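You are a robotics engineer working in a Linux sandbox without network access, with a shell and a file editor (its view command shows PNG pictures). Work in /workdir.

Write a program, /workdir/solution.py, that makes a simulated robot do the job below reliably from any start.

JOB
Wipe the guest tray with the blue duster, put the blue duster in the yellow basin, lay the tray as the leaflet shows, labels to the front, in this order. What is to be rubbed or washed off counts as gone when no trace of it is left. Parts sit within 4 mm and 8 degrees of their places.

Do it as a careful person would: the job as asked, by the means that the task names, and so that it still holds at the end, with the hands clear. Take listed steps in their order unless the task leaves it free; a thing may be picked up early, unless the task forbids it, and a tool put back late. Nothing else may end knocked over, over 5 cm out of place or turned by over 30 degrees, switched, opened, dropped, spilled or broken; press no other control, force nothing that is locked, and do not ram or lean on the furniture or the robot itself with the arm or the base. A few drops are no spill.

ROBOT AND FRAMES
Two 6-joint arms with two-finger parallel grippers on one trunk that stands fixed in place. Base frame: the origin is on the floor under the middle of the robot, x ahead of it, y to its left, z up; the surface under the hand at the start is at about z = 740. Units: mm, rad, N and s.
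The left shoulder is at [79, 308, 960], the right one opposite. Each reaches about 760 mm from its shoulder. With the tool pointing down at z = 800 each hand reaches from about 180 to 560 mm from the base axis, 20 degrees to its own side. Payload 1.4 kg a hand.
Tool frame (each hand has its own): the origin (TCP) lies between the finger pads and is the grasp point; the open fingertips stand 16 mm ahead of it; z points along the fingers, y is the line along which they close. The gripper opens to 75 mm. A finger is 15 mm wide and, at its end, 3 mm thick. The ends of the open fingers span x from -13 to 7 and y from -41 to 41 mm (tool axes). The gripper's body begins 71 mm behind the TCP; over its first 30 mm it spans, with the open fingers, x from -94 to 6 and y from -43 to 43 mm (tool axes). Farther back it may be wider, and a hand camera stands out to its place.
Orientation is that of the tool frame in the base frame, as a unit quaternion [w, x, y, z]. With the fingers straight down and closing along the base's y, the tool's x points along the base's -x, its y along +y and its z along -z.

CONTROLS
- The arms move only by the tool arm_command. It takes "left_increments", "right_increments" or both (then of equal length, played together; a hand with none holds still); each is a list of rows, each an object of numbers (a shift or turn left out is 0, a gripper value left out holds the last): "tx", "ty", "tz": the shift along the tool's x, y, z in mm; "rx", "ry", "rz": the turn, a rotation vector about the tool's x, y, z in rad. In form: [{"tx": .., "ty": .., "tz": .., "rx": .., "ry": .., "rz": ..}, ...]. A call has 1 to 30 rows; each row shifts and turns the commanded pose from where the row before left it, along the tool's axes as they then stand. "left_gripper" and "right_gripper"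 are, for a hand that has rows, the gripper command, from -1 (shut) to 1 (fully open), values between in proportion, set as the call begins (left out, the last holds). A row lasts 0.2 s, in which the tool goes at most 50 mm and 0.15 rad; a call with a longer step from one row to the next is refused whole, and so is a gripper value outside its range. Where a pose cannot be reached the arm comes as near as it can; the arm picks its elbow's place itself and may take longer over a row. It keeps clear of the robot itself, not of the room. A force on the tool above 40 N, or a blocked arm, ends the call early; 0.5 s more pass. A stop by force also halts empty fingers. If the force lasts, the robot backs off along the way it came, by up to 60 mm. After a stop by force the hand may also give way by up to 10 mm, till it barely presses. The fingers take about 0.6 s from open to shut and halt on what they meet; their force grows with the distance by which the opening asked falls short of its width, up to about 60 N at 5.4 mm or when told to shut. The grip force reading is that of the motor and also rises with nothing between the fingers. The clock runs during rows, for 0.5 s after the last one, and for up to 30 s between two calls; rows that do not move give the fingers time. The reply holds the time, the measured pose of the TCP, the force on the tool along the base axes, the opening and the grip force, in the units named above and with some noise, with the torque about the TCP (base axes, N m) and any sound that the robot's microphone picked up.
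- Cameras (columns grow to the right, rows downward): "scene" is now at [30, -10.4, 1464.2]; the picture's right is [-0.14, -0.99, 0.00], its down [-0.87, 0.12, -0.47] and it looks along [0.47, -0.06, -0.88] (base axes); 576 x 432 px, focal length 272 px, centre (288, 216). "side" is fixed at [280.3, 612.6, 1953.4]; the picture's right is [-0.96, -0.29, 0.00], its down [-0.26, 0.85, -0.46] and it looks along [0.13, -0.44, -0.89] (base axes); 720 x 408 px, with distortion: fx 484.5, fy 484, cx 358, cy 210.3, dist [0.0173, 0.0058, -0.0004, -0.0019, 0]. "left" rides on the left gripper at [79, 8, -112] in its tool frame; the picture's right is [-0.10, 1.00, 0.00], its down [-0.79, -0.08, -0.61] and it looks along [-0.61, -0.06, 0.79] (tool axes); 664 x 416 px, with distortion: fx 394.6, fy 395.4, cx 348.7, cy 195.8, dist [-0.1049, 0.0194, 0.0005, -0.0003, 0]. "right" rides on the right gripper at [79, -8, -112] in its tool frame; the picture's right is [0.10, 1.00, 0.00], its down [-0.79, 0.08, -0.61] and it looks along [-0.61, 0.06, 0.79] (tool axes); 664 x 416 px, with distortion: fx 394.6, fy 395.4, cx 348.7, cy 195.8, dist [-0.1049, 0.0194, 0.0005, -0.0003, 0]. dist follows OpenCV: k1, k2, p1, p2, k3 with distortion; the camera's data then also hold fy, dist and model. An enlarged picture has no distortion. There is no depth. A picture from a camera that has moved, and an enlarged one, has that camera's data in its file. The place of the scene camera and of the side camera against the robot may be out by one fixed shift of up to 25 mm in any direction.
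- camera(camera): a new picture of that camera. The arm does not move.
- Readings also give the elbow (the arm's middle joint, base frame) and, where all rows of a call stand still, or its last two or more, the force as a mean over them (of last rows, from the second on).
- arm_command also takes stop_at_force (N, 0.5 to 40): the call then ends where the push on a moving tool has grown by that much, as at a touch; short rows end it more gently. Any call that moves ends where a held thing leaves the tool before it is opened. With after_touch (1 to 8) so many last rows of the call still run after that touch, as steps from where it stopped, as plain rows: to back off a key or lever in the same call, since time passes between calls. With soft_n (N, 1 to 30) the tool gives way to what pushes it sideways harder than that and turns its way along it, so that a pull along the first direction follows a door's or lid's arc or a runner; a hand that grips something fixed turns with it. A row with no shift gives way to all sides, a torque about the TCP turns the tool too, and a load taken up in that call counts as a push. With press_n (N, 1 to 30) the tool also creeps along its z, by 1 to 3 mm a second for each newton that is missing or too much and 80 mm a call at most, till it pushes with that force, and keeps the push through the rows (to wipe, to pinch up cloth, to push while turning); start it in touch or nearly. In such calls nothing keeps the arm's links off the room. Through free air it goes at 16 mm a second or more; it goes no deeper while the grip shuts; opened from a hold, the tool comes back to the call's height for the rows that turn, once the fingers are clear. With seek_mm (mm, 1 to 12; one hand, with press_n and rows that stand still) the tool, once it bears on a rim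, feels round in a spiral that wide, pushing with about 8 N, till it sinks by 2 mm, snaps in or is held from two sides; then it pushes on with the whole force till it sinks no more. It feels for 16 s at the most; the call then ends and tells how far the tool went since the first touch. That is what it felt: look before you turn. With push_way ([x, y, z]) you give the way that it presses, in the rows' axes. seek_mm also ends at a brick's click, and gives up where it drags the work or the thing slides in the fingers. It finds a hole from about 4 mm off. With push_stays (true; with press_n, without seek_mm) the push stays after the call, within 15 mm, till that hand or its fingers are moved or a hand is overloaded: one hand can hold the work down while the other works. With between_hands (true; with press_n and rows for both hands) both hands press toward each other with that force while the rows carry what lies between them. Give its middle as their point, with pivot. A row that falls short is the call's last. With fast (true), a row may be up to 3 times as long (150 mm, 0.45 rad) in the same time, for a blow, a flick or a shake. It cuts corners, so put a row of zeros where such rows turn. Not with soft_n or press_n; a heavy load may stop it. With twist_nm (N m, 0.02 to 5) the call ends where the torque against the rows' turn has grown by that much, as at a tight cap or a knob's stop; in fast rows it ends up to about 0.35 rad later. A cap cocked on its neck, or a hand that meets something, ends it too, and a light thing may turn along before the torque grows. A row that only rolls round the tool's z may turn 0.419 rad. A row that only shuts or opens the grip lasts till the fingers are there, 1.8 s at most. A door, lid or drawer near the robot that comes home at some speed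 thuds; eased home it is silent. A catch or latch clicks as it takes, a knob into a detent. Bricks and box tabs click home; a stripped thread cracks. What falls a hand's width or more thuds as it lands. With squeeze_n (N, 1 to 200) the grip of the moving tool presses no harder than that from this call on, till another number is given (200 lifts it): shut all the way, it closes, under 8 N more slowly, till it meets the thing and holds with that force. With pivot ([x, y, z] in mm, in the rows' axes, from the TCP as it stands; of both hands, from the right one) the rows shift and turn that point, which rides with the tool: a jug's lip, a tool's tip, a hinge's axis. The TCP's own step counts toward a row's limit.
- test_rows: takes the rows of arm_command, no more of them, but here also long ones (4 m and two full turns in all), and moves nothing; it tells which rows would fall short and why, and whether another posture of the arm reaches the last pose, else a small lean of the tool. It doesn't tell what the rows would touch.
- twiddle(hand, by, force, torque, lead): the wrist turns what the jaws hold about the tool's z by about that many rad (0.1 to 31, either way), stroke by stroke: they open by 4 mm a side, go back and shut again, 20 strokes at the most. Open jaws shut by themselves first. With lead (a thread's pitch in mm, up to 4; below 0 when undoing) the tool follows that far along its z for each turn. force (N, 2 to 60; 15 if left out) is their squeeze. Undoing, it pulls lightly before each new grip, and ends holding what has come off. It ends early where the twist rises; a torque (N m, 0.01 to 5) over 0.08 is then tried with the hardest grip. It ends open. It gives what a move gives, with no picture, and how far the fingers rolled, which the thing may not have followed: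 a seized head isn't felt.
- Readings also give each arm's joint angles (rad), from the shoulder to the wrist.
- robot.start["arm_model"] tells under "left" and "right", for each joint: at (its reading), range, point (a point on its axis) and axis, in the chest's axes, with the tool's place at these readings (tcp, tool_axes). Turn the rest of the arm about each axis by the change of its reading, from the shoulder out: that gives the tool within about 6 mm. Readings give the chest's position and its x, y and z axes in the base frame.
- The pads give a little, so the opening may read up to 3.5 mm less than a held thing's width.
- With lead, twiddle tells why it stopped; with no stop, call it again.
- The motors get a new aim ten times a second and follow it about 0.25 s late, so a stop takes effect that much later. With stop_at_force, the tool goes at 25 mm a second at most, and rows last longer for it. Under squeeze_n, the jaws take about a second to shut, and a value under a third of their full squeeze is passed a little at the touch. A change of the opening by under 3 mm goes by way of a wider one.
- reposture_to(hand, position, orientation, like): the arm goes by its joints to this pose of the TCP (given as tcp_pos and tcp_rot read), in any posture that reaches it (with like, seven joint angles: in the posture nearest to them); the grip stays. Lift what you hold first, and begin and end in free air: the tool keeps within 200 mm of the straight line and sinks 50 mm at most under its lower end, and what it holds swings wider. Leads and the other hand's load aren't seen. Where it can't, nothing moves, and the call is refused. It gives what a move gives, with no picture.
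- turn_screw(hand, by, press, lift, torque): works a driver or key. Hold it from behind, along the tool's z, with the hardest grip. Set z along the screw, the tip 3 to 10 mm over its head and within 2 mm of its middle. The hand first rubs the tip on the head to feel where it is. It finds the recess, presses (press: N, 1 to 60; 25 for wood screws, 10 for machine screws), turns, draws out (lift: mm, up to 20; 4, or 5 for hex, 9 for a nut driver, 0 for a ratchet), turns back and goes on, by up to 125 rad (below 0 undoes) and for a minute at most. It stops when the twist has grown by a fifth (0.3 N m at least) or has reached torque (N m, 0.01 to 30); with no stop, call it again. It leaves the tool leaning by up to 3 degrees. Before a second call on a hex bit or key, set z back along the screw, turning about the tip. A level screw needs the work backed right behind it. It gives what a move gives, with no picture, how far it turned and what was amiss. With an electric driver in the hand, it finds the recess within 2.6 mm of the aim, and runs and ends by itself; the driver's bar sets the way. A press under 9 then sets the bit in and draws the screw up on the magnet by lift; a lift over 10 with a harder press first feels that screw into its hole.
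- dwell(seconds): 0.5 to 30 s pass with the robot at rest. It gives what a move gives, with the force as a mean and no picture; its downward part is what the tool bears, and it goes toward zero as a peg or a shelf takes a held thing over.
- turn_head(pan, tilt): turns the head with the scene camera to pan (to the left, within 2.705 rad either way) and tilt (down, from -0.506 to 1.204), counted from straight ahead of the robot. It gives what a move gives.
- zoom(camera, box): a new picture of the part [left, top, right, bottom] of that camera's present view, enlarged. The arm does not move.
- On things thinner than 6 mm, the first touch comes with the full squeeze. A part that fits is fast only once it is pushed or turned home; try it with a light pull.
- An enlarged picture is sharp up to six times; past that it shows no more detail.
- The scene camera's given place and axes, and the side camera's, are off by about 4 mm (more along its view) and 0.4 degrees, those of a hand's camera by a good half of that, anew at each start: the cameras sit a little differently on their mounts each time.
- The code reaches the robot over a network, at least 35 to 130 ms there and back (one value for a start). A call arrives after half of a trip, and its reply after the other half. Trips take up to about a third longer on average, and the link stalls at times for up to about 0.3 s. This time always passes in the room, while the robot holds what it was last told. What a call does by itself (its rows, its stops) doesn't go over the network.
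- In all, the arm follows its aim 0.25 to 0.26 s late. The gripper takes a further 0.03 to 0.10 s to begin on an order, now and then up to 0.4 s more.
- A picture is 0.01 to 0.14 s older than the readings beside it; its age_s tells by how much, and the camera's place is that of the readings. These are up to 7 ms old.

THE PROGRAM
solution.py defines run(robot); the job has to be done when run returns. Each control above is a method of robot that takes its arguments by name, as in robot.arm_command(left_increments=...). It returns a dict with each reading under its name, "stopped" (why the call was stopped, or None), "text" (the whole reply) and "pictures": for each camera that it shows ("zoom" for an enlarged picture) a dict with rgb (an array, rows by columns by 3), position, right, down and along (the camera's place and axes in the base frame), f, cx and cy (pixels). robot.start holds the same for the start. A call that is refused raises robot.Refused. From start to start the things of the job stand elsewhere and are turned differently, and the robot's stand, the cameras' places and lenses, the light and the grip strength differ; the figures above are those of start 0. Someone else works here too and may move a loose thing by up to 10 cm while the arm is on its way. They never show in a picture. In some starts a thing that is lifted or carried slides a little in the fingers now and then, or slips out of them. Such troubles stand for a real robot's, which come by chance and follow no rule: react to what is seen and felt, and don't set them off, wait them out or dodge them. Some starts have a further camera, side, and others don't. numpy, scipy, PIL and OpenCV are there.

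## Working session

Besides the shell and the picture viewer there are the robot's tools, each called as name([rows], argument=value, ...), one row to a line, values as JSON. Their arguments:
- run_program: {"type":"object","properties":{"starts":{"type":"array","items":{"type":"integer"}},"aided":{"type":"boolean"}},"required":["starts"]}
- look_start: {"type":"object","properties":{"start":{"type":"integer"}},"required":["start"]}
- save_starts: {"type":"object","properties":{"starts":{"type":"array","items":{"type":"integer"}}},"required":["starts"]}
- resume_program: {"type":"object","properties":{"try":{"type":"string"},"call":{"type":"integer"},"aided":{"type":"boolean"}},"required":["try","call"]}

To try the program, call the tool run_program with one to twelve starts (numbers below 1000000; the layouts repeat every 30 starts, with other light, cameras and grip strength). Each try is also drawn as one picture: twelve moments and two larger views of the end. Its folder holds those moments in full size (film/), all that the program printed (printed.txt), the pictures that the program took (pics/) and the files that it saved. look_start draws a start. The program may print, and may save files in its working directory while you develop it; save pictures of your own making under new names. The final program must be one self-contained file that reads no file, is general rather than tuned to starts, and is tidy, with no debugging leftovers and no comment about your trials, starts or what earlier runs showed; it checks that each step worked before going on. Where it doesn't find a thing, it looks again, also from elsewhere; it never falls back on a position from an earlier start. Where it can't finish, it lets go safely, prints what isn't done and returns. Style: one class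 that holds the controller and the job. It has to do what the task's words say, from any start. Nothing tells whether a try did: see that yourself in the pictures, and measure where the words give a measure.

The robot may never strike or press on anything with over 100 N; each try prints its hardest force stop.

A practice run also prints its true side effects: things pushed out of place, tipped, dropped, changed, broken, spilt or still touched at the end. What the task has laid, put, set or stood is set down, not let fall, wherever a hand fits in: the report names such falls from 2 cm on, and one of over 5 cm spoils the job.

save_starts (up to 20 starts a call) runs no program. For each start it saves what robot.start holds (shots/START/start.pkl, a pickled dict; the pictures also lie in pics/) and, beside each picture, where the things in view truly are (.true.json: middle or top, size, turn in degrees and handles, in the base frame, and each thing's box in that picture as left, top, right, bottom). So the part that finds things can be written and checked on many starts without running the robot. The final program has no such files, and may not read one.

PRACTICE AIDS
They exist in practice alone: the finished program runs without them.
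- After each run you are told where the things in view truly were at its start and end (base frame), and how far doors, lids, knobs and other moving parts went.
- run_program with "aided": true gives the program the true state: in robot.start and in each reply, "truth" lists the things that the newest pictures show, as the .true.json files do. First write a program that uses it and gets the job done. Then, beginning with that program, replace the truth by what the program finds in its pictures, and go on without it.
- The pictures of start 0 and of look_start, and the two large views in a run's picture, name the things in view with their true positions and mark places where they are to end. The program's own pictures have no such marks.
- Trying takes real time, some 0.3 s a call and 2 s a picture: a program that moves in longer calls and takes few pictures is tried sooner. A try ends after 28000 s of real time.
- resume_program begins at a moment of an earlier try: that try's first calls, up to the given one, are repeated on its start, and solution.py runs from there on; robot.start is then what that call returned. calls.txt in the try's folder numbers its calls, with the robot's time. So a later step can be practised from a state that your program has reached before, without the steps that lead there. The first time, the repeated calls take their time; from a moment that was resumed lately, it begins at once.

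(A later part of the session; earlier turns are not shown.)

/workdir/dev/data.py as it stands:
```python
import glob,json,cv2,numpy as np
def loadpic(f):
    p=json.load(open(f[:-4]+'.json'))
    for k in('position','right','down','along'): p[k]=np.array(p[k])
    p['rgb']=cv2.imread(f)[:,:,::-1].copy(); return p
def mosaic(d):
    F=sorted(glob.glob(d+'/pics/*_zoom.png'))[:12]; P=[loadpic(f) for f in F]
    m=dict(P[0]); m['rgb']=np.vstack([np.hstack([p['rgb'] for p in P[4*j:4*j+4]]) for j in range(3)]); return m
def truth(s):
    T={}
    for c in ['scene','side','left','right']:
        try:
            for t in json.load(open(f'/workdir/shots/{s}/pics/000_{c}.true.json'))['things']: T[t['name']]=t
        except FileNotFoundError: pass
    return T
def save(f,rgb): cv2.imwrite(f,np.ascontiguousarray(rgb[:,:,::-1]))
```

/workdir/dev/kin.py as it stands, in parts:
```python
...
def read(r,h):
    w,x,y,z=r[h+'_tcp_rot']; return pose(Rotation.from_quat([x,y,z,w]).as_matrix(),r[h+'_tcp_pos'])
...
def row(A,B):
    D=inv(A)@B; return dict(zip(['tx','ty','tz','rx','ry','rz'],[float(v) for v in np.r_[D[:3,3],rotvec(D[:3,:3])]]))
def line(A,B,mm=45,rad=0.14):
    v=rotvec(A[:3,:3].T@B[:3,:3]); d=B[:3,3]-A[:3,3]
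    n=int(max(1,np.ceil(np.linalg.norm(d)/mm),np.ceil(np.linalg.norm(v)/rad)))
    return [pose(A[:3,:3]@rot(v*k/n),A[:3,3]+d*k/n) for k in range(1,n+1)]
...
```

run_program(starts=[4], aided=true)

```text
start 4: the program ran to its end; ended at 105 s after 113 calls; force stops 0; side effects: none; picture: runs/008_start4/film.png
truly, at the start (base frame, mm): blue duster middle [345.0, -261.0, 750.0]; guest tray middle [401.0, 60.0, 750.0], turned -93.0 degrees; basin top [345.0, -262.0, 744.0], turned -90.0 degrees; teak bottle stand middle [295.0, 389.0, 752.0], turned -88.0 degrees; shampoo miniature middle [497.0, 553.0, 787.0], turned -133.0 degrees; conditioner miniature middle [380.0, 421.0, 787.0], turned -28.0 degrees; shower gel miniature middle [617.0, 225.0, 787.0], turned -67.0 degrees; body lotion miniature middle [367.0, 292.0, 787.0], turned 65.0 degrees; teak carton rack middle [525.0, 375.0, 755.0], turned -92.0 degrees; dental kit carton middle [598.0, 423.0, 790.0], turned 111.0 degrees; vanity kit carton middle [409.0, 355.0, 777.0], turned 1.0 degrees; shower cap carton middle [458.0, 294.0, 777.0], turned 111.0 degrees; grey soap dish middle [607.0, 537.0, 749.0], turned 28.0 degrees; wrapped guest soap middle [664.0, 338.0, 751.0], turned -88.0 degrees; teak coaster middle [680.0, -310.0, 748.0], turned 55.0 degrees; tooth glass middle [579.0, -204.0, 783.0], turned -93.0 degrees
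truly, at the end (base frame, mm): blue duster middle [345.0, -261.0, 750.0]; guest tray middle [401.0, 60.0, 750.0], turned -93.0 degrees; basin top [345.0, -262.0, 744.0], turned -90.0 degrees; teak bottle stand middle [295.0, 389.0, 752.0], turned -88.0 degrees; shampoo miniature middle [497.0, 553.0, 787.0], turned -133.0 degrees; conditioner miniature middle [380.0, 421.0, 787.0], turned -28.0 degrees; shower gel miniature middle [617.0, 225.0, 787.0], turned -67.0 degrees; body lotion miniature middle [367.0, 292.0, 787.0], turned 65.0 degrees; teak carton rack middle [525.0, 375.0, 755.0], turned -92.0 degrees; dental kit carton middle [598.0, 423.0, 790.0], turned 111.0 degrees; vanity kit carton middle [409.0, 355.0, 777.0], turned 1.0 degrees; shower cap carton middle [458.0, 294.0, 777.0], turned 111.0 degrees; grey soap dish middle [607.0, 537.0, 749.0], turned 28.0 degrees; wrapped guest soap middle [664.0, 338.0, 751.0], turned -88.0 degrees; teak coaster middle [680.0, -310.0, 748.0], turned 55.0 degrees; tooth glass middle [579.0, -204.0, 783.0], turned -93.0 degrees
no 1
no 2
```

```bash
cd /workdir/dev; python3 -c "
from data import *
import pickle
L=pickle.load(open('../runs/008_start4/close.pkl','rb'))
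print([(i,l['tag']) for i,l in enumerate(L)])
I=[l['pic']['rgb'] for l in L if l['tag'].startswith('hz')]
I=[cv2.resize(i,(531,332),interpolation=cv2.INTER_AREA) for i in I]
I+=[I[0]*0]*(16-len(I))
save('../tmp/a.png',np.vstack([np.hstack(I[4*j:4*j+4]) for j in range(4)]))
I=[l['pic']['rgb'] for l in L if l['tag'].startswith('grip')]
I=[(255*(i/255)**0.55).astype(np.uint8) for i in I]
save('../tmp/b.png',np.vstack([np.hstack(I[0::2]),np.hstack(I[1::2])]))
"
```

```text
[(0, 'tray'), (1, 'corner'), (2, 'corner'), (3, 'corner'), (4, 'corner'), (5, 'right'), (6, 'right'), (7, 'right'), (8, 'right'), (9, 'right'), (10, 'right'), (11, 'blue duster'), (12, 'guest tray'), (13, 'teak bottle stand'), (14, 'shampoo miniature'), (15, 'conditioner miniature'), (16, 'shower gel miniature'), (17, 'body lotion miniature'), (18, 'teak carton rack'), (19, 'dental kit carton'), (20, 'vanity kit carton'), (21, 'shower cap carton'), (22, 'grey soap dish'), (23, 'wrapped guest soap'), (24, 'teak coaster'), (25, 'tooth glass'), (26, 'leaflet'), (27, 'h blue duster'), (28, 'hz blue duster'), (29, 'h teak bottle stand'), (30, 'hz teak bottle stand'), (31, 'h shampoo miniature'), (32, 'hz shampoo miniature'), (33, 'h conditioner miniature'), (34, 'hz conditioner miniature'), (35, 'h shower gel miniature'), (36, 'hz shower gel miniature'), (37, 'h body lotion miniature'), (38, 'hz body lotion miniature'), (39, 'h teak carton rack'), (40, 'hz teak carton rack'), (41, 'h dental kit carton'), (42, 'hz dental kit carton'), (43, 'h vanity kit carton'), (44, 'hz vanity kit carton'), (45, 'h shower cap carton'), (46, 'hz shower cap carton'), (47, 'h grey soap dish'), (48, 'hz grey soap dish'), (49, 'h wrapped guest soap'), (50, 'hz wrapped guest soap'), (51, 'h teak coaster'), (52, 'hz teak coaster'),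 (53, 'h tooth glass'), (54, 'hz tooth glass'), (55, 'h cover'), (56, 'hz cover'), (57, 'grip0 1'), (58, 'grip0 -1'), (59, 'grip3 1'), (60, 'grip3 -1'), (61, 'fingers 1'), (62, 'fingers 0.3'), (63, 'fingers -0.3'), (64, 'fingers -1')]
```

View /workdir/tmp/a.png

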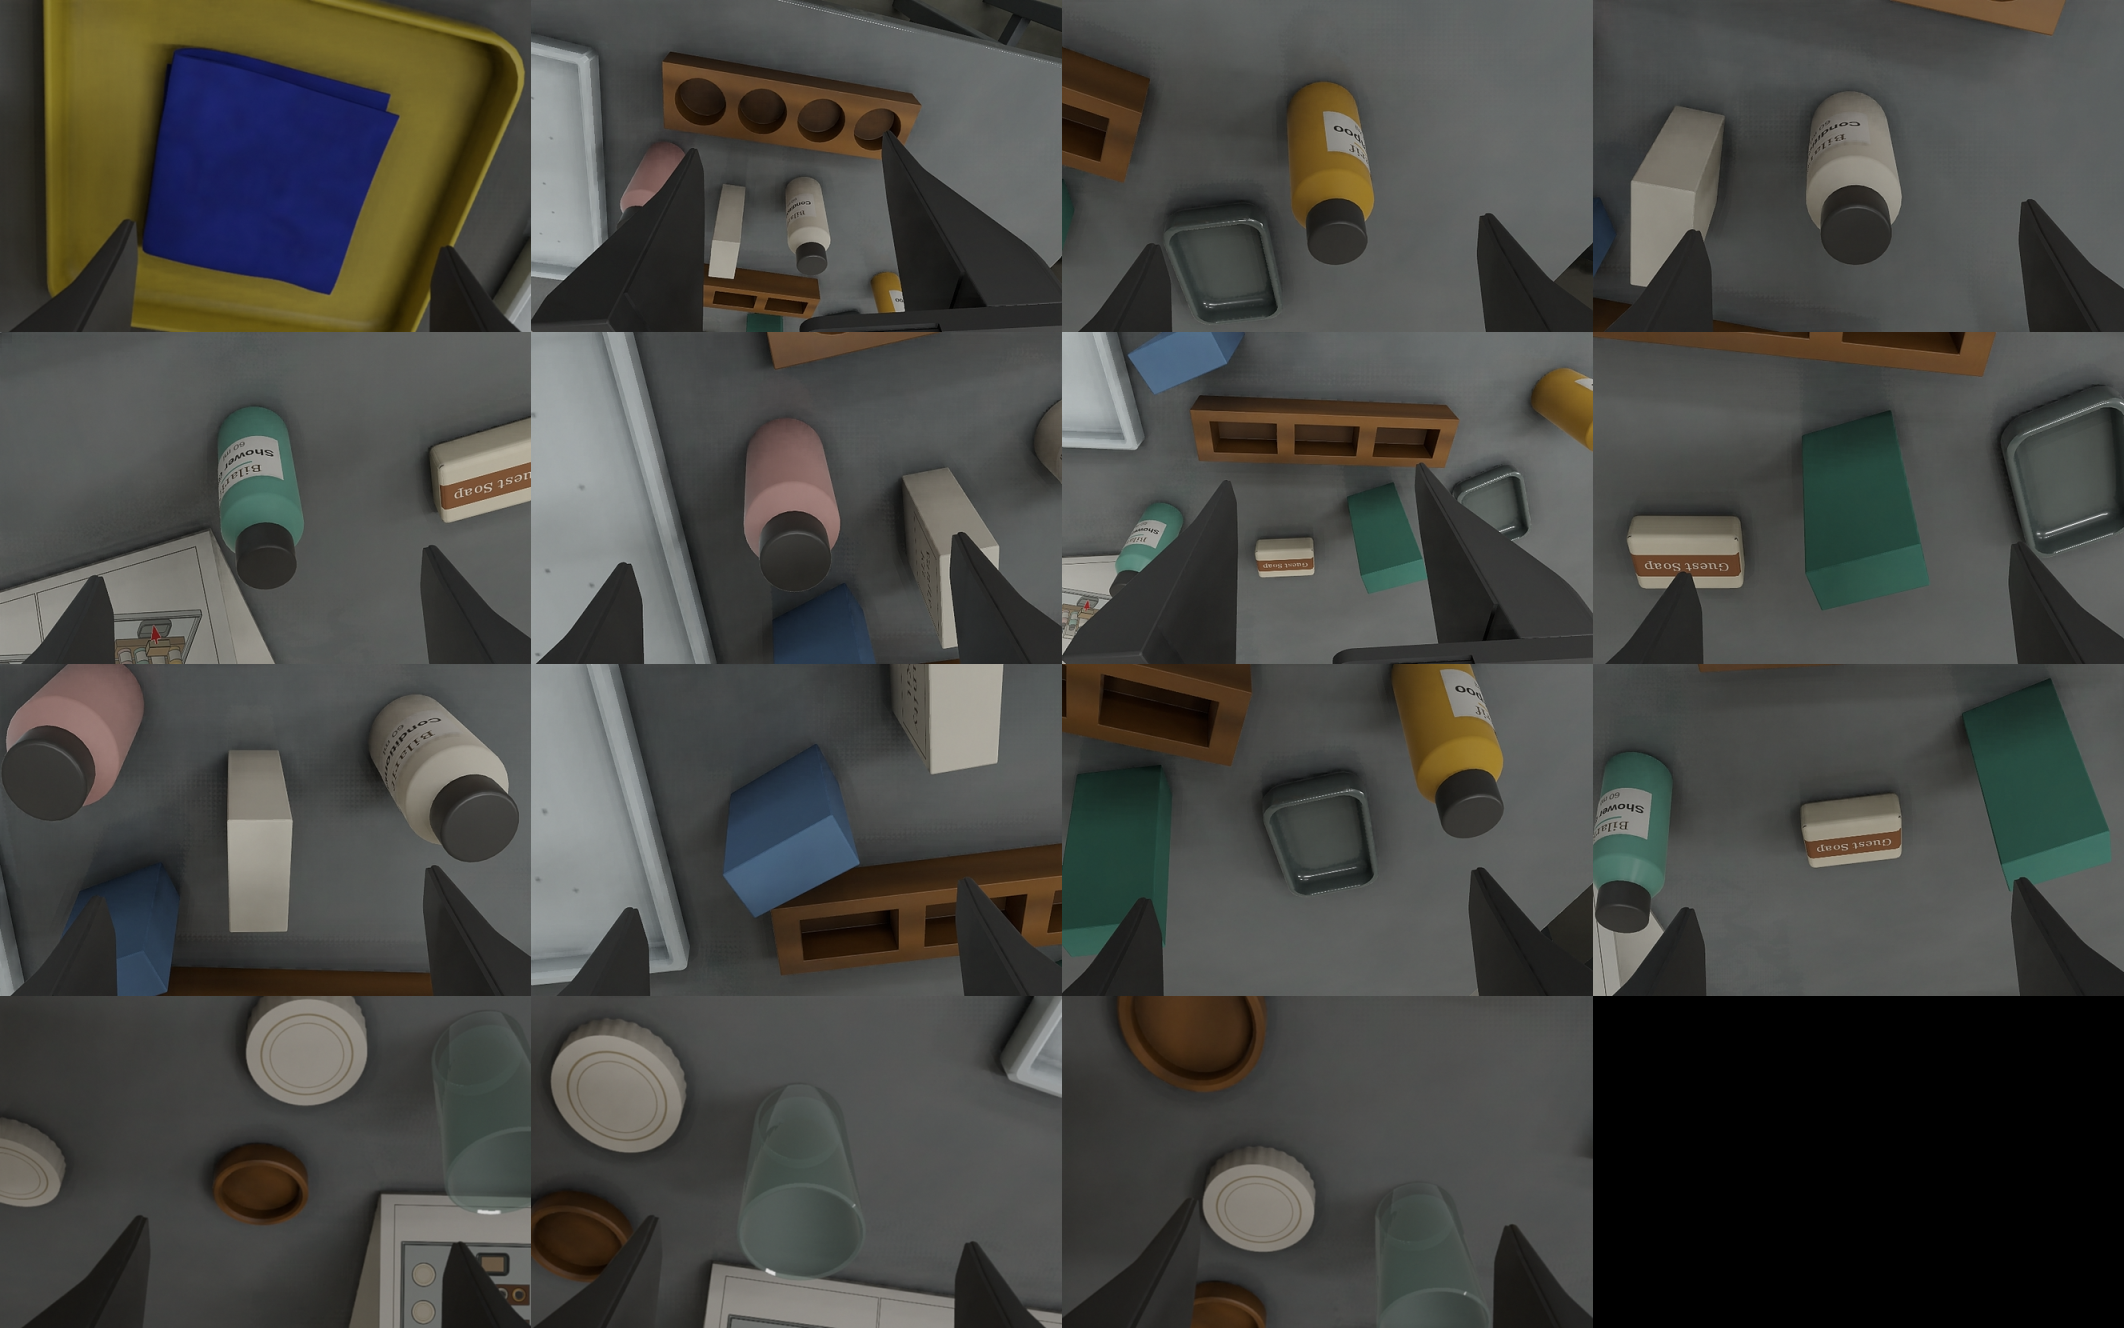

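View /workdir/tmp/b.png

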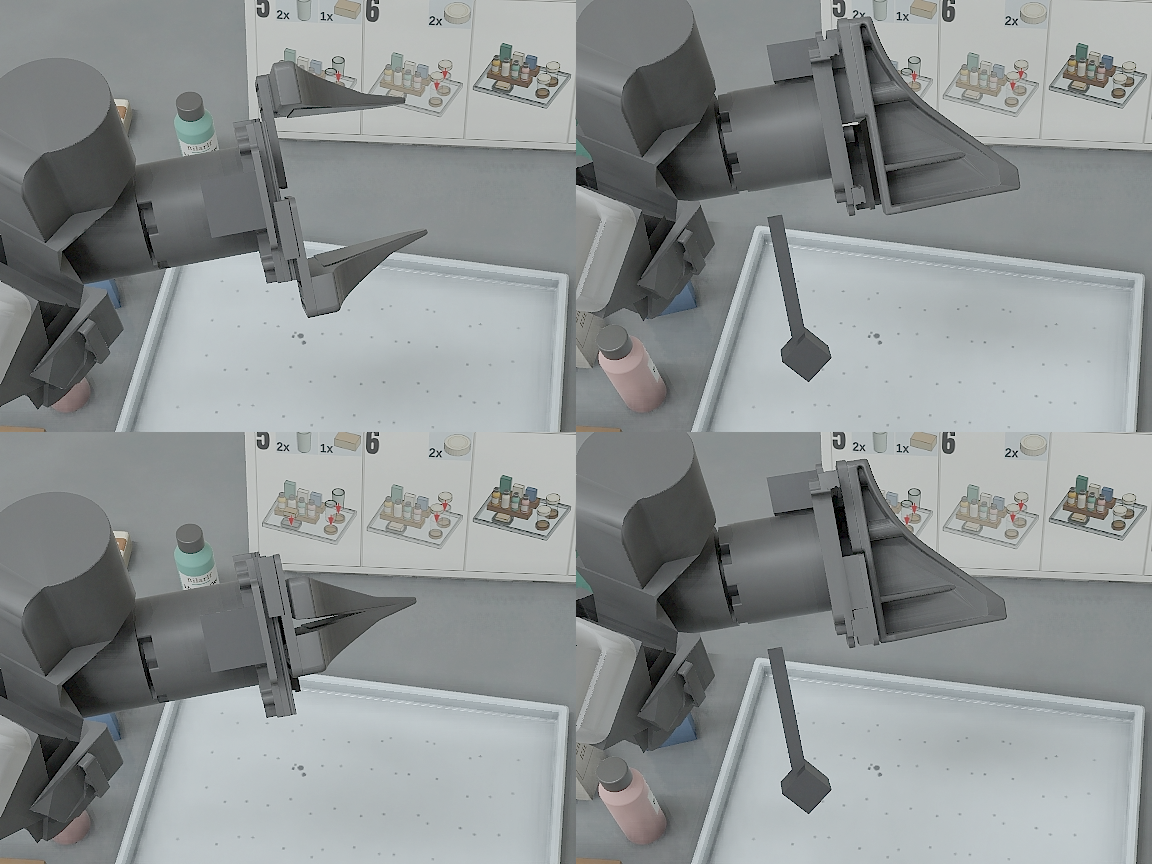

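```bash
cd /workdir/dev; cat > ../tmp/g.py <<'E'
import sys; sys.path.insert(0,'/workdir/dev')
from data import *; from kin import *
import pickle
L=pickle.load(open('../runs/008_start4/close.pkl','rb'))
def rect(l,f,ang,off):
    p=l['pic'];T=l['T']; s=3.5
    a,b=np.meshgrid(np.arange(-170,30,1/s),np.arange(-110,105,1/s))
    a2=np.cos(ang)*a-np.sin(ang)*b+off[0]; b2=np.sin(ang)*a+np.cos(ang)*b+off[1]
    X=f(a2,b2)@T[:3,:3].T+T[:3,3]-p['position']
    u=p['cx']+p['f']*(X@p['right'])/(X@p['along']); v=p['cy']+p['f']*(X@p['down'])/(X@p['along'])
    im=cv2.remap(p['rgb'],u.astype('f4'),v.astype('f4'),cv2.INTER_CUBIC); im=(255*(im/255)**0.55).astype('u1')
    for z in range(-160,30,20):
        cv2.line(im,(int((z+170)*s),0),(int((z+170)*s),999),(255,0,0),1); cv2.putText(im,str(z),(int((z+170)*s),12),0,0.4,(255,255,0))
    for z in range(-100,105,20):
        cv2.line(im,(0,int((z+110)*s)),(999,int((z+110)*s)),(255,0,0),1); cv2.putText(im,str(z),(0,int((z+110)*s)),0,0.4,(255,255,0))
    return im
I=[rect(L[57],lambda a,b:np.stack([0*a-10,b,a],-1),0,(0,0)),rect(L[60],lambda a,b:np.stack([b,0*a,a],-1),0,(0,0))]
save('../tmp/a.png',np.hstack(I))
E
python3 ../tmp/g.py
```

```text
(no output)
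```

View /workdir/tmp/a.png

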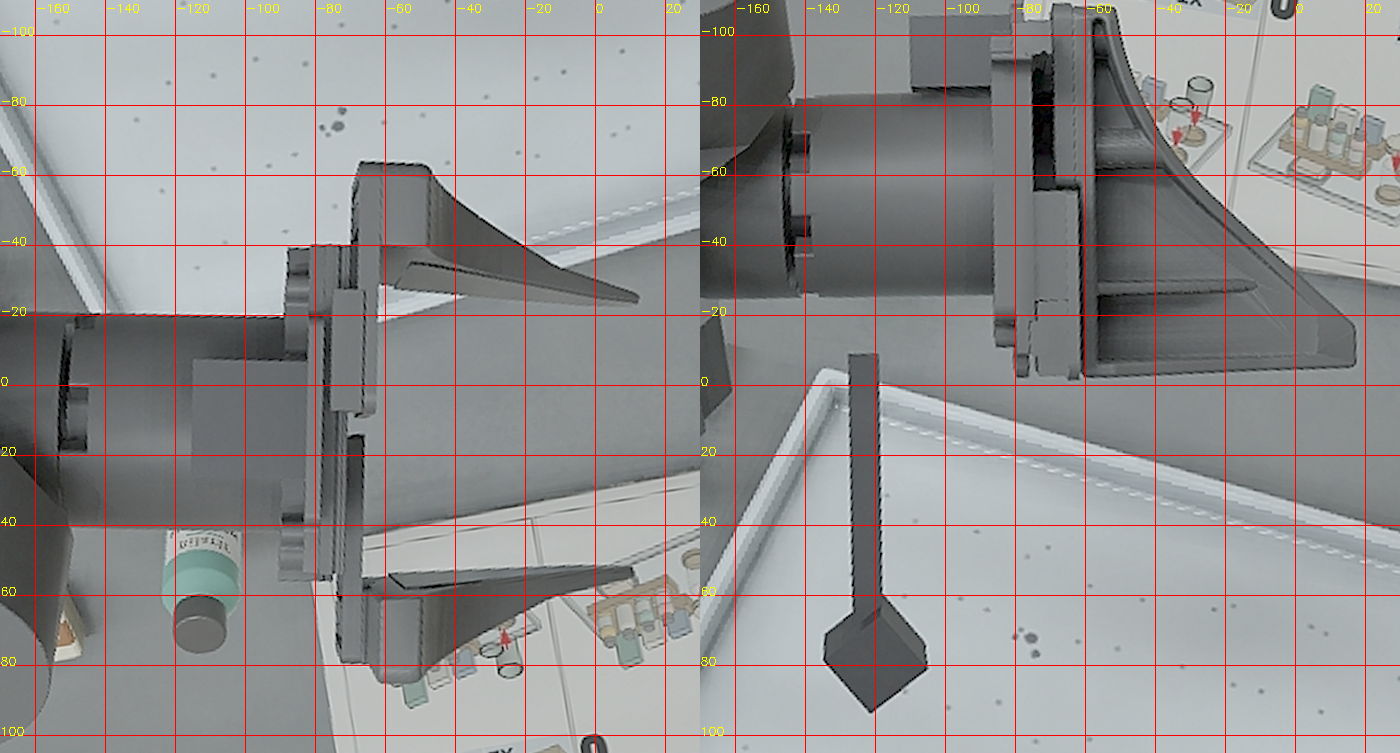

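```bash
cd /workdir
cat > dev/geom.py <<'E'
import time
from types import SimpleNamespace as Record

import cv2
import numpy as np
from scipy.ndimage import gaussian_filter1d, maximum_filter1d
from scipy.spatial import ConvexHull
from scipy.spatial.transform import Rotation

TABLE = 740.0
UP = np.array([0.0, 0.0, 1.0])


# ---------------------------------------------------------------- poses

def rot(vector):
    return cv2.Rodrigues(np.array(vector, float))[0]


def rotvec(R):
    return Rotation.from_matrix(R).as_rotvec()


def rx(angle):
    return rot([angle, 0, 0])


def ry(angle):
    return rot([0, angle, 0])


def rz(angle):
    return rot([0, 0, angle])


def pose(R=np.eye(3), p=(0, 0, 0)):
    T = np.eye(4)
    T[:3, :3], T[:3, 3] = R, p
    return T


def flat(x, y, z, yaw=0.0):
    return pose(rz(yaw), (x, y, z))


def inv(T):
    return pose(T[:3, :3].T, -T[:3, :3].T @ T[:3, 3])


def apply(T, points):
    return np.asarray(points, float) @ T[:3, :3].T + T[:3, 3]


def shifted(T, shift):
    return pose(T[:3, :3], T[:3, 3] + shift)


def twist(step, pivot):
    """The motion that turns by step[3:] about the pivot and shifts by step[:3]."""
    R = rot(step[3:])
    return pose(R, pivot - R @ pivot + step[:3])


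def between(A, B):
    """Shift and rotation vector that lead from pose A to pose B, in base axes."""
    return np.r_[B[:3, 3] - A[:3, 3], rotvec(B[:3, :3] @ A[:3, :3].T)]


def heading(T):
    return np.arctan2(T[1, 0], T[0, 0])


def wrap(angle, period=2 * np.pi):
    return (angle + period / 2) % period - period / 2


def unit(v):
    return v / np.maximum(np.linalg.norm(v, axis=-1, keepdims=True), 1e-9)


def dot(a, b):
    return (a * b).sum(-1)


E
cat > dev/shapes.py <<'E'
# ---------------------------------------------------------------- shapes
# A shape stands on z = 0 with its front towards -y. Its edges are rows of point, tangent, the
# two adjoining normals and rounding radius; its skin is rows of point and normal for each colour.

def outline(length, width, corner, step=4.0):
    """Points and outward normals round a rectangle with rounded corners (or a circle)."""
    points, normals = [], []
    half = np.array([length / 2 - corner, width / 2 - corner, 0])
    for k, signs in enumerate(([1, 1, 0], [-1, 1, 0], [-1, -1, 0], [1, -1, 0])):
        centre, after = half * signs, half * [-signs[1], signs[0], 0]
        count = int(np.ceil(corner * np.pi / 2 / step))
        for angle in (k + (np.arange(count) + 0.5) / max(count, 1)) * np.pi / 2:
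            normals.append(rz(angle)[:, 0])
            points.append(centre + corner * normals[-1])
        count = int(np.linalg.norm(after - centre) / step)
        for share in (np.arange(count) + 0.5) / max(count, 1):
            normals.append(rz((k + 1) * np.pi / 2)[:, 0])
            points.append(centre + (after - centre) * share + corner * normals[-1])
    return np.array(points), np.array(normals)


def brim(length, width, corner, z, facing=1, rounding=0.0, inward=False, x=0.0, step=4.0):
    """The edge between a wall and a level face that looks up (1) or down (-1)."""
    points, normals = outline(length, width, corner, step)
    normals = -normals if inward else normals
    level = np.tile(UP * facing, (len(points), 1))
    points = points + [x, 0, z] - rounding * (normals + level)
    return np.c_[points, np.cross(UP, normals), normals, level, np.full(len(points), rounding)]


def ring(diameter, z, **options):
    return brim(diameter, diameter, diameter / 2, z, **options)


def posts(length, width, low, high, rounding=0.0):
    """The four upright edges of a block."""
    return np.array([[sx * (length / 2 - rounding), sy * (width / 2 - rounding), z, *UP,
                      sx, 0, 0, 0, sy, 0, rounding]
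                     for sx in (-1, 1) for sy in (-1, 1) for z in np.arange(low + 2, high - 1, 4.0)])


def block(length, width, height, rounding=0.0):
    return [brim(length, width, rounding, height, 1, rounding),
            brim(length, width, rounding, 0, -1, rounding),
            posts(length, width, rounding, height - rounding, rounding)]


def lathe(profile):
    """Points on the wall of a turned body, whose outline depends on where it is seen from."""
    rows = []
    for (z0, r0), (z1, r1) in zip(profile, profile[1:]):
        count = int(np.hypot(z1 - z0, r1 - r0) / 4)
        for share in (np.arange(count) + 0.5) / max(count, 1):
            rows.append([z0 + (z1 - z0) * share, r0 + (r1 - r0) * share, (r1 - r0) / (z1 - z0)])
    return np.array(rows).reshape(-1, 3)


def convex(points):
    points = np.array(points, float)
    return Record(points=points, planes=np.unique(ConvexHull(points).equations.round(5), axis=0))


def box(x, y, z):
    return convex([[a, b, c] for a in x for b in y for c in z])


def slab(length, width, height):
    return box((-length / 2, length / 2), (-width / 2, width / 2), (0, height))


def turned(profile):
    angles = np.arange(20) * np.pi / 10
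    return convex([[r * np.cos(a), r * np.sin(a), z] for z, r in profile for a in angles])


E
cat > dev/vision.py <<'E'
# ---------------------------------------------------------------- pictures

def make_view(picture, T):
    rgb = picture["rgb"].astype(np.float32)
    return Record(rgb=rgb, smooth=cv2.GaussianBlur(rgb, (0, 0), 0.7), T=T, f=picture["f"],
                  centre=np.array([picture["cx"], picture["cy"]]) - 0.5)


def given_pose(picture):
    axes = np.c_[picture["right"], picture["down"], picture["along"]]
    return pose(Rotation.from_matrix(axes).as_matrix(), picture["position"])


def project(view, points):
    local = (points - view.T[:3, 3]) @ view.T[:3, :3]
    depth = np.maximum(local[..., 2], 1.0)
    return view.centre + view.f * local[..., :2] / depth[..., None], depth


def on_level(view, pixels, z):
    """Where the rays through these pixels meet the level z."""
    pixels = np.asarray(pixels, float)
    rays = np.concatenate([(pixels - view.centre) / view.f, np.ones_like(pixels[..., :1])], -1)
    rays = rays @ view.T[:3, :3].T
    return view.T[:3, 3] + rays * ((z - view.T[2, 3]) / rays[..., 2:])


def in_frame(view, pixels, margin=2):
    size = np.array(view.rgb.shape[1::-1])
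    return ((pixels > margin) & (pixels < size - 1 - margin)).all(-1)


def sample(image, pixels):
    """Interpolated image values at a two-dimensional array of pixel positions."""
    pixels = pixels.astype(np.float32)
    return np.concatenate([cv2.remap(image, pixels[k:k + 30000], None, cv2.INTER_LINEAR,
                                     borderMode=cv2.BORDER_REPLICATE)
                           for k in range(0, len(pixels), 30000)])


def hidden(eye, points, solid, T, margin):
    """Which points lie behind or in the convex solid (grown by the margin) that stands at T."""
    back = inv(T)
    eye, points = apply(back, eye), apply(back, points)
    start = solid.planes[:, :3] @ eye + solid.planes[:, 3] - margin
    rate = (points - eye) @ solid.planes[:, :3].T
    cross = -start / np.where(np.abs(rate) < 1e-9, 1e-9, rate)
    enter = np.where(rate < 0, cross, 0).max(1)
    leave = np.where(rate >= 0, cross, 1).min(1)
    return enter < np.minimum(leave, 1)


def contour(shape, T, eye):
    """Points and tangents of the edges that a shape at T shows to an eye."""
    eye = apply(inv(T), eye)
    edges = shape.edges
    points, tangents, first, second = (edges[:, k:k + 3] for k in (0, 3, 6, 9))
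    sight = unit(eye - points)
    a, b = dot(first, sight) > 0, dot(second, sight) > 0
    middle = unit(first + second)
    across = unit(np.cross(tangents, sight))
    across *= np.sign(dot(across, middle))[:, None]
    points = points + edges[:, 12:] * np.where((a & b)[:, None], middle, across)
    shown = (a | b) & ~(a & b & (edges[:, 12] > 1.6))
    points, tangents = [points[shown]], [tangents[shown]]
    z, radius, slope = shape.wall.T
    cosine = (radius + slope * (eye[2] - z)) / max(np.hypot(*eye[:2]), 1e-6)
    z, radius, slope, cosine = (v[np.abs(cosine) < 0.98] for v in (z, radius, slope, cosine))
    for side in (-1, 1):
        angle = np.arctan2(eye[1], eye[0]) + side * np.arccos(cosine)
        c, s = np.cos(angle), np.sin(angle)
        points.append(np.c_[radius * c, radius * s, z])
        tangents.append(unit(np.c_[slope * c, slope * s, np.ones_like(z)]))
    points, tangents = np.vstack(points), np.vstack(tangents)
    for solid in shape.screens:
        shown = ~hidden(eye, points, solid, np.eye(4), -0.6)
        points, tangents = points[shown], tangents[shown]
    return apply(T, points), tangents @ T[:3, :3].T


def unobstructed(eye, points, owners, things):
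    """Which points no thing hides; owners holds for each point the id of the thing it lies on."""
    shown = np.ones(len(points), bool)
    for thing in things:
        for solid in thing.shape.screens:
            shown &= (owners == id(thing)) | ~hidden(eye, points, solid, thing.T, thing.shape.halo)
    return shown


def visible_edges(view, things, screens):
    eye = view.T[:3, 3]
    found = [contour(thing.shape, thing.T, eye) for thing in things]
    points, tangents = (np.vstack([f[k] for f in found]) for k in (0, 1))
    owners = np.concatenate([np.full(len(f[0]), id(t)) for f, t in zip(found, things)])
    pixels, depth = project(view, points)
    along = project(view, points + tangents)[0] - pixels
    keep = in_frame(view, pixels) & (depth > 30) & (np.linalg.norm(along, axis=1) * depth > 0.2 * view.f)
    if keep.any():
        keep[keep] = unobstructed(eye, points[keep], owners[keep], screens)
    return Record(points=points[keep], pixels=pixels[keep], depth=depth[keep], owners=owners[keep],
                  normals=unit(along[keep])[:, ::-1] * [1, -1])


def edge_profiles(view, edges, reach):
    """How strongly the colour steps across each edge, at offsets from -reach to reach pixels."""
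    offsets = np.arange(-reach - 1, reach + 2)[None, :, None]
    line = edges.pixels[:, None] + offsets * edges.normals[:, None]
    along = edges.normals[:, None, ::-1] * [1, -1]
    before, centre, after = (sample(view.smooth, line + k * along) for k in (-1.5, 0, 1.5))
    colour = (before + centre + after) / 3
    level = cv2.blur(colour.mean(-1), (5, 1))[:, 1:-1] + 20

    def size(step):
        grey = step.mean(-1, keepdims=True)
        return np.sqrt(grey[..., 0] ** 2 + 1.5 * ((step - grey) ** 2).sum(-1)) / level

    across, lengthwise = size(colour[:, 2:] - colour[:, :-2]), size(after - before)[:, 1:-1] if False else size((after - before)[:, 1:-1])
    return np.maximum(across - 0.5 * lengthwise, 0) * in_frame(view, line[:, 1:-1], 1)


def edge_peaks(profiles):
    """Saturated strength of each local maximum of the profiles, and its refined offset."""
    before, here, after = profiles[:, :-2], profiles[:, 1:-1], profiles[:, 2:]
    peak = (here >= before) & (here > after)
    shift = 0.5 * (before - after) / np.minimum(before - 2 * here + after, -1e-6)
    offset = np.arange(here.shape[1]) - here.shape[1] // 2 + np.where(peak, shift, 0)
    rival = maximum_filter1d(here, 9, axis=1)
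    return peak * here ** 2 / (here ** 2 + 0.05 ** 2) * np.sqrt(here / (rival + 1e-6)), offset


def edge_rates(view, edges, pivot):
    """Pixels that each edge moves across itself for a shift of, and a turn about, the pivot."""
    R = view.T[:3, :3]
    ray = (edges.pixels - view.centre) / view.f
    slope = np.c_[edges.normals, -dot(edges.normals, ray)] * (view.f / edges.depth)[:, None] @ R.T
    return np.c_[slope, np.cross(edges.points - pivot, slope)]


def search_step(strength, rates, rng):
    """The step, in units of its prior spread, that puts the most edges on colour steps."""
    rows, middle = np.arange(len(rates)), strength.shape[1] // 2
    if len(rows) > 400:
        rows = rng.choice(rows, 400, replace=False)
    strength, rates = strength[rows], rates[rows]
    extent = np.sqrt((rates ** 2).sum(1).mean())
    stiffness = rates.T @ rates / len(rates)
    steps = np.vstack([np.zeros(6), 1.2 * rng.standard_normal((1500, 6))])
    for blur in np.geomspace(max(extent / 3, 1.5), 0.9, 7):
        distance = np.arange(-int(3 * blur), int(3 * blur) + 1)
        spread = strength.copy()
        for d in distance:
            spread = np.maximum(spread, np.roll(strength, d, 1) * np.exp(-0.5 * (d / blur) ** 2))
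        spread -= 0.7 * spread.mean(1, keepdims=True)
        columns = np.clip(np.rint(steps @ rates.T).astype(int) + middle, 0, 2 * middle)
        scores = spread[np.arange(len(rows)), columns].mean(1) - 0.004 * (steps ** 2).sum(1)
        best = steps[np.argsort(-scores)[:40]]
        jitter = np.linalg.cholesky(np.linalg.inv(stiffness / (0.4 * blur) ** 2 + 4 * np.eye(6)))
        steps = np.vstack([best, np.repeat(best, 25, 0) + rng.standard_normal((1000, 6)) @ jitter.T])
    return best[0]


def fit(view, things, screens, pivot, prior):
    """Moves the things as one body until their edges lie on the picture's.

    The prior is the covariance of a shift of, and a turn about, the pivot. The result holds the
    step, what the picture tells of it (information), and the share of each thing's edges found.
    """
    rng = np.random.default_rng(0)
    root = np.linalg.cholesky(prior)
    moved = [Record(shape=thing.shape, T=thing.T) for thing in things]
    others = [s for s in screens if not any(s is thing for thing in things)]
    result = Record(step=np.zeros(6), information=np.zeros((6, 6)), support=0.0, count=0,
                    shares=[np.nan] * len(things), motion=np.eye(4))
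    for stage, width in enumerate((2.5, 2.5, 1.5, 1.0)):
        edges = visible_edges(view, moved, moved + others)
        if len(edges.points) < 12:
            break
        rates = edge_rates(view, edges, pivot + result.step[:3])
        scale = (1.0, 0.25, 0.0, 0.0)[stage]
        extent = scale * np.percentile(np.linalg.norm(rates @ root, axis=1), 80)
        strength, offset = edge_peaks(edge_profiles(view, edges, int(min(3 * extent, 120)) + 7))
        step = np.zeros(6)
        if extent > 1.5:
            step = scale * root @ search_step(strength, scale * rates @ root, rng)
        noise = 0.5 ** 2 + (0.3 * view.f / edges.depth) ** 2
        rows = np.arange(len(rates))
        for _ in range(5):
            miss = offset - (rates @ step)[:, None]
            match = strength / (1 + (miss / width) ** 2) ** 2
            column = match.argmax(1)
            weight = match[rows, column] / noise / 3
            information = rates.T @ (rates * weight[:, None])
            pull = rates.T @ (weight * offset[rows, column]) - np.linalg.solve(prior, result.step)
            step = np.linalg.solve(information + np.linalg.inv(prior), pull)
        result.step = result.step + step
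        result.motion = twist(result.step, pivot)
        for copy, thing in zip(moved, things):
            copy.T = result.motion @ thing.T
        found = (strength * np.exp(-0.5 * miss ** 2 / (2 * noise[:, None]))).max(1)
        result.information, result.support, result.count = information, found.mean(), len(found)
        own = [found[edges.owners == id(copy)] for copy in moved]
        result.shares = [f.mean() if len(f) > 15 else np.nan for f in own]
    return result


E
sed -i 's/size(after - before)\[:, 1:-1\] if False else //' dev/vision.py
cat > dev/viz.py <<'E'
def draw(view,things,screens=None,s=2,crop=None,gamma=0.7,col=(255,0,0)):
    im=(255*(view.rgb/255)**gamma).astype('u1'); e=visible_edges(view,things,things if screens is None else screens)
    x0=y0=0
    if crop:
        x0,y0=np.maximum(e.pixels.min(0)-crop,0).astype(int); x1,y1=(e.pixels.max(0)+crop).astype(int); im=im[y0:y1,x0:x1]
    im=cv2.resize(im,None,fx=s,fy=s,interpolation=cv2.INTER_CUBIC)
    for u in e.pixels:
        c=((u-[x0,y0]+0.5)*s-0.5)*16; cv2.circle(im,(int(c[0]),int(c[1])),16,col,-1,cv2.LINE_AA,4)
    return im
def sheet(I,w=1600):
    R=[];row=[]
    for i in I:
        if row and sum(x.shape[1] for x in row)+i.shape[1]>w: R.append(row);row=[]
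        row.append(i)
    R.append(row); O=[]
    W=max(sum(x.shape[1] for x in r) for r in R)
    for r in R:
        h=max(x.shape[0] for x in r); o=np.zeros((h,W,3),'u1'); x0=0
        for x in r: o[:x.shape[0],x0:x0+x.shape[1]]=x; x0+=x.shape[1]
        O.append(o)
    return np.vstack(O)
E
cat > dev/load.py <<'E'
import os,sys,pickle
sys.path.insert(0,'/workdir/dev')
for _f in ('geom','shapes','parts','vision','detect','arm','plan','viz'):
    if os.path.exists(f'/workdir/dev/{_f}.py'): exec(compile(open(f'/workdir/dev/{_f}.py').read(),f'/workdir/dev/{_f}.py','exec'))
from data import *
np.set_printoptions(precision=2,suppress=True,linewidth=200)
E
cat > tmp/v.py <<'E'
from load import *
L=pickle.load(open('../runs/008_start4/close.pkl','rb'))
g=lambda i:(255*(L[i]['pic']['rgb']/255)**0.7).astype('u1')
save('../tmp/a.png',sheet([g(i) for i in (1,4,13,18)]+[cv2.resize(g(i)[116:316,188:388],None,fx=1.9,fy=1.9,interpolation=cv2.INTER_CUBIC) for i in (16,22,23,24,25,8)],1160))
E
cd dev; PYTHONPATH=. python3 ../tmp/v.py
```

```text
Traceback (most recent call last):
  File "/workdir/dev/../tmp/v.py", line 1, in <module>
    from load import *
  File "/workdir/dev/load.py", line 4, in <module>
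    if os.path.exists(f'/workdir/dev/{_f}.py'): exec(compile(open(f'/workdir/dev/{_f}.py').read(),f'/workdir/dev/{_f}.py','exec'))
                                                ~~~~^^^^^^^^^^^^^^^^^^^^^^^^^^^^^^^^^^^^^^^^^^^^^^^^^^^^^^^^^^^^^^^^^^^^^^^^^^^^^^
  File "/workdir/dev/geom.py", line 4, in <module>
    import cv2
ModuleNotFoundError: No module named 'cv2'
```

View /workdir/tmp/a.png

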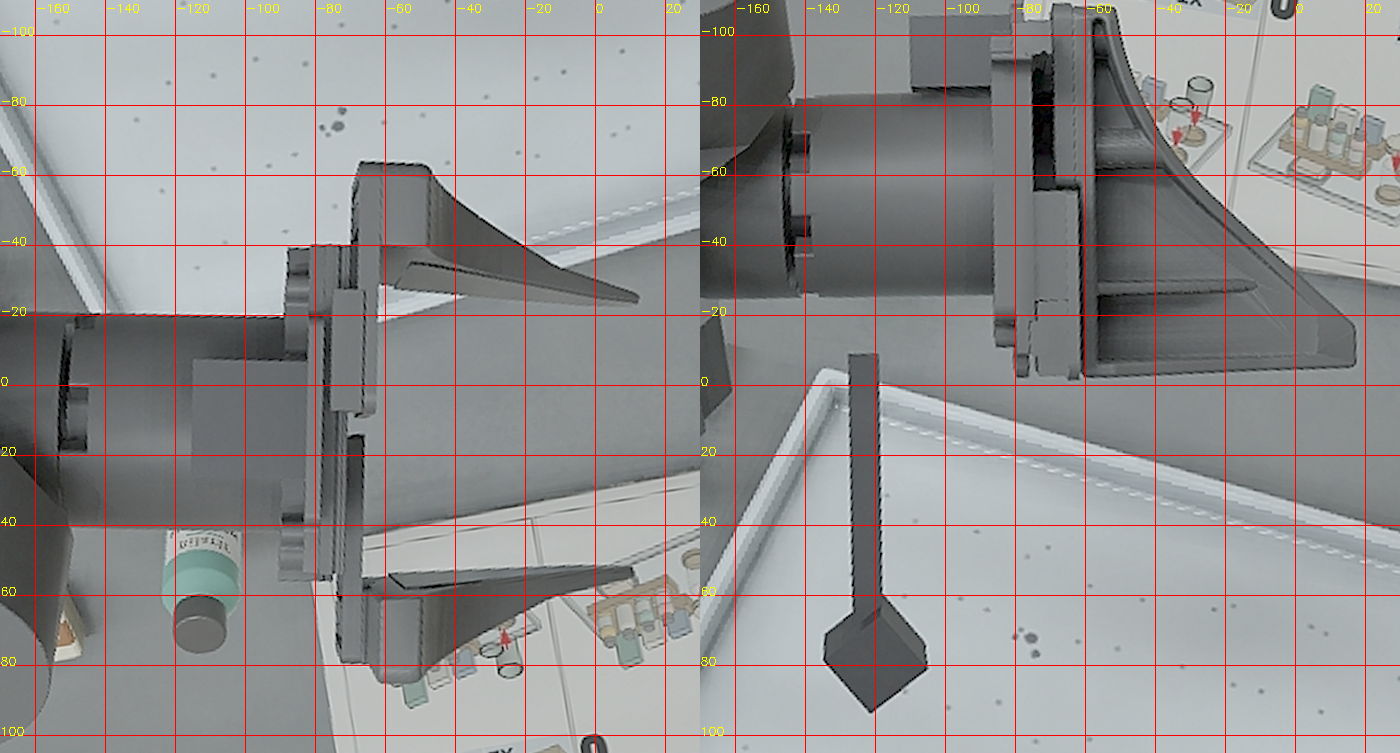

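```bash
cd /workdir; echo $PYTHONPATH; cat > py <<'E'
#!/bin/bash
cd /workdir/dev; PYTHONPATH=/workdir/dev:$PYTHONPATH OPENBLAS_NUM_THREADS=1 exec python3 "$@"
E
chmod +x py; ./py ../tmp/v.py
```

```text
(no output)
```

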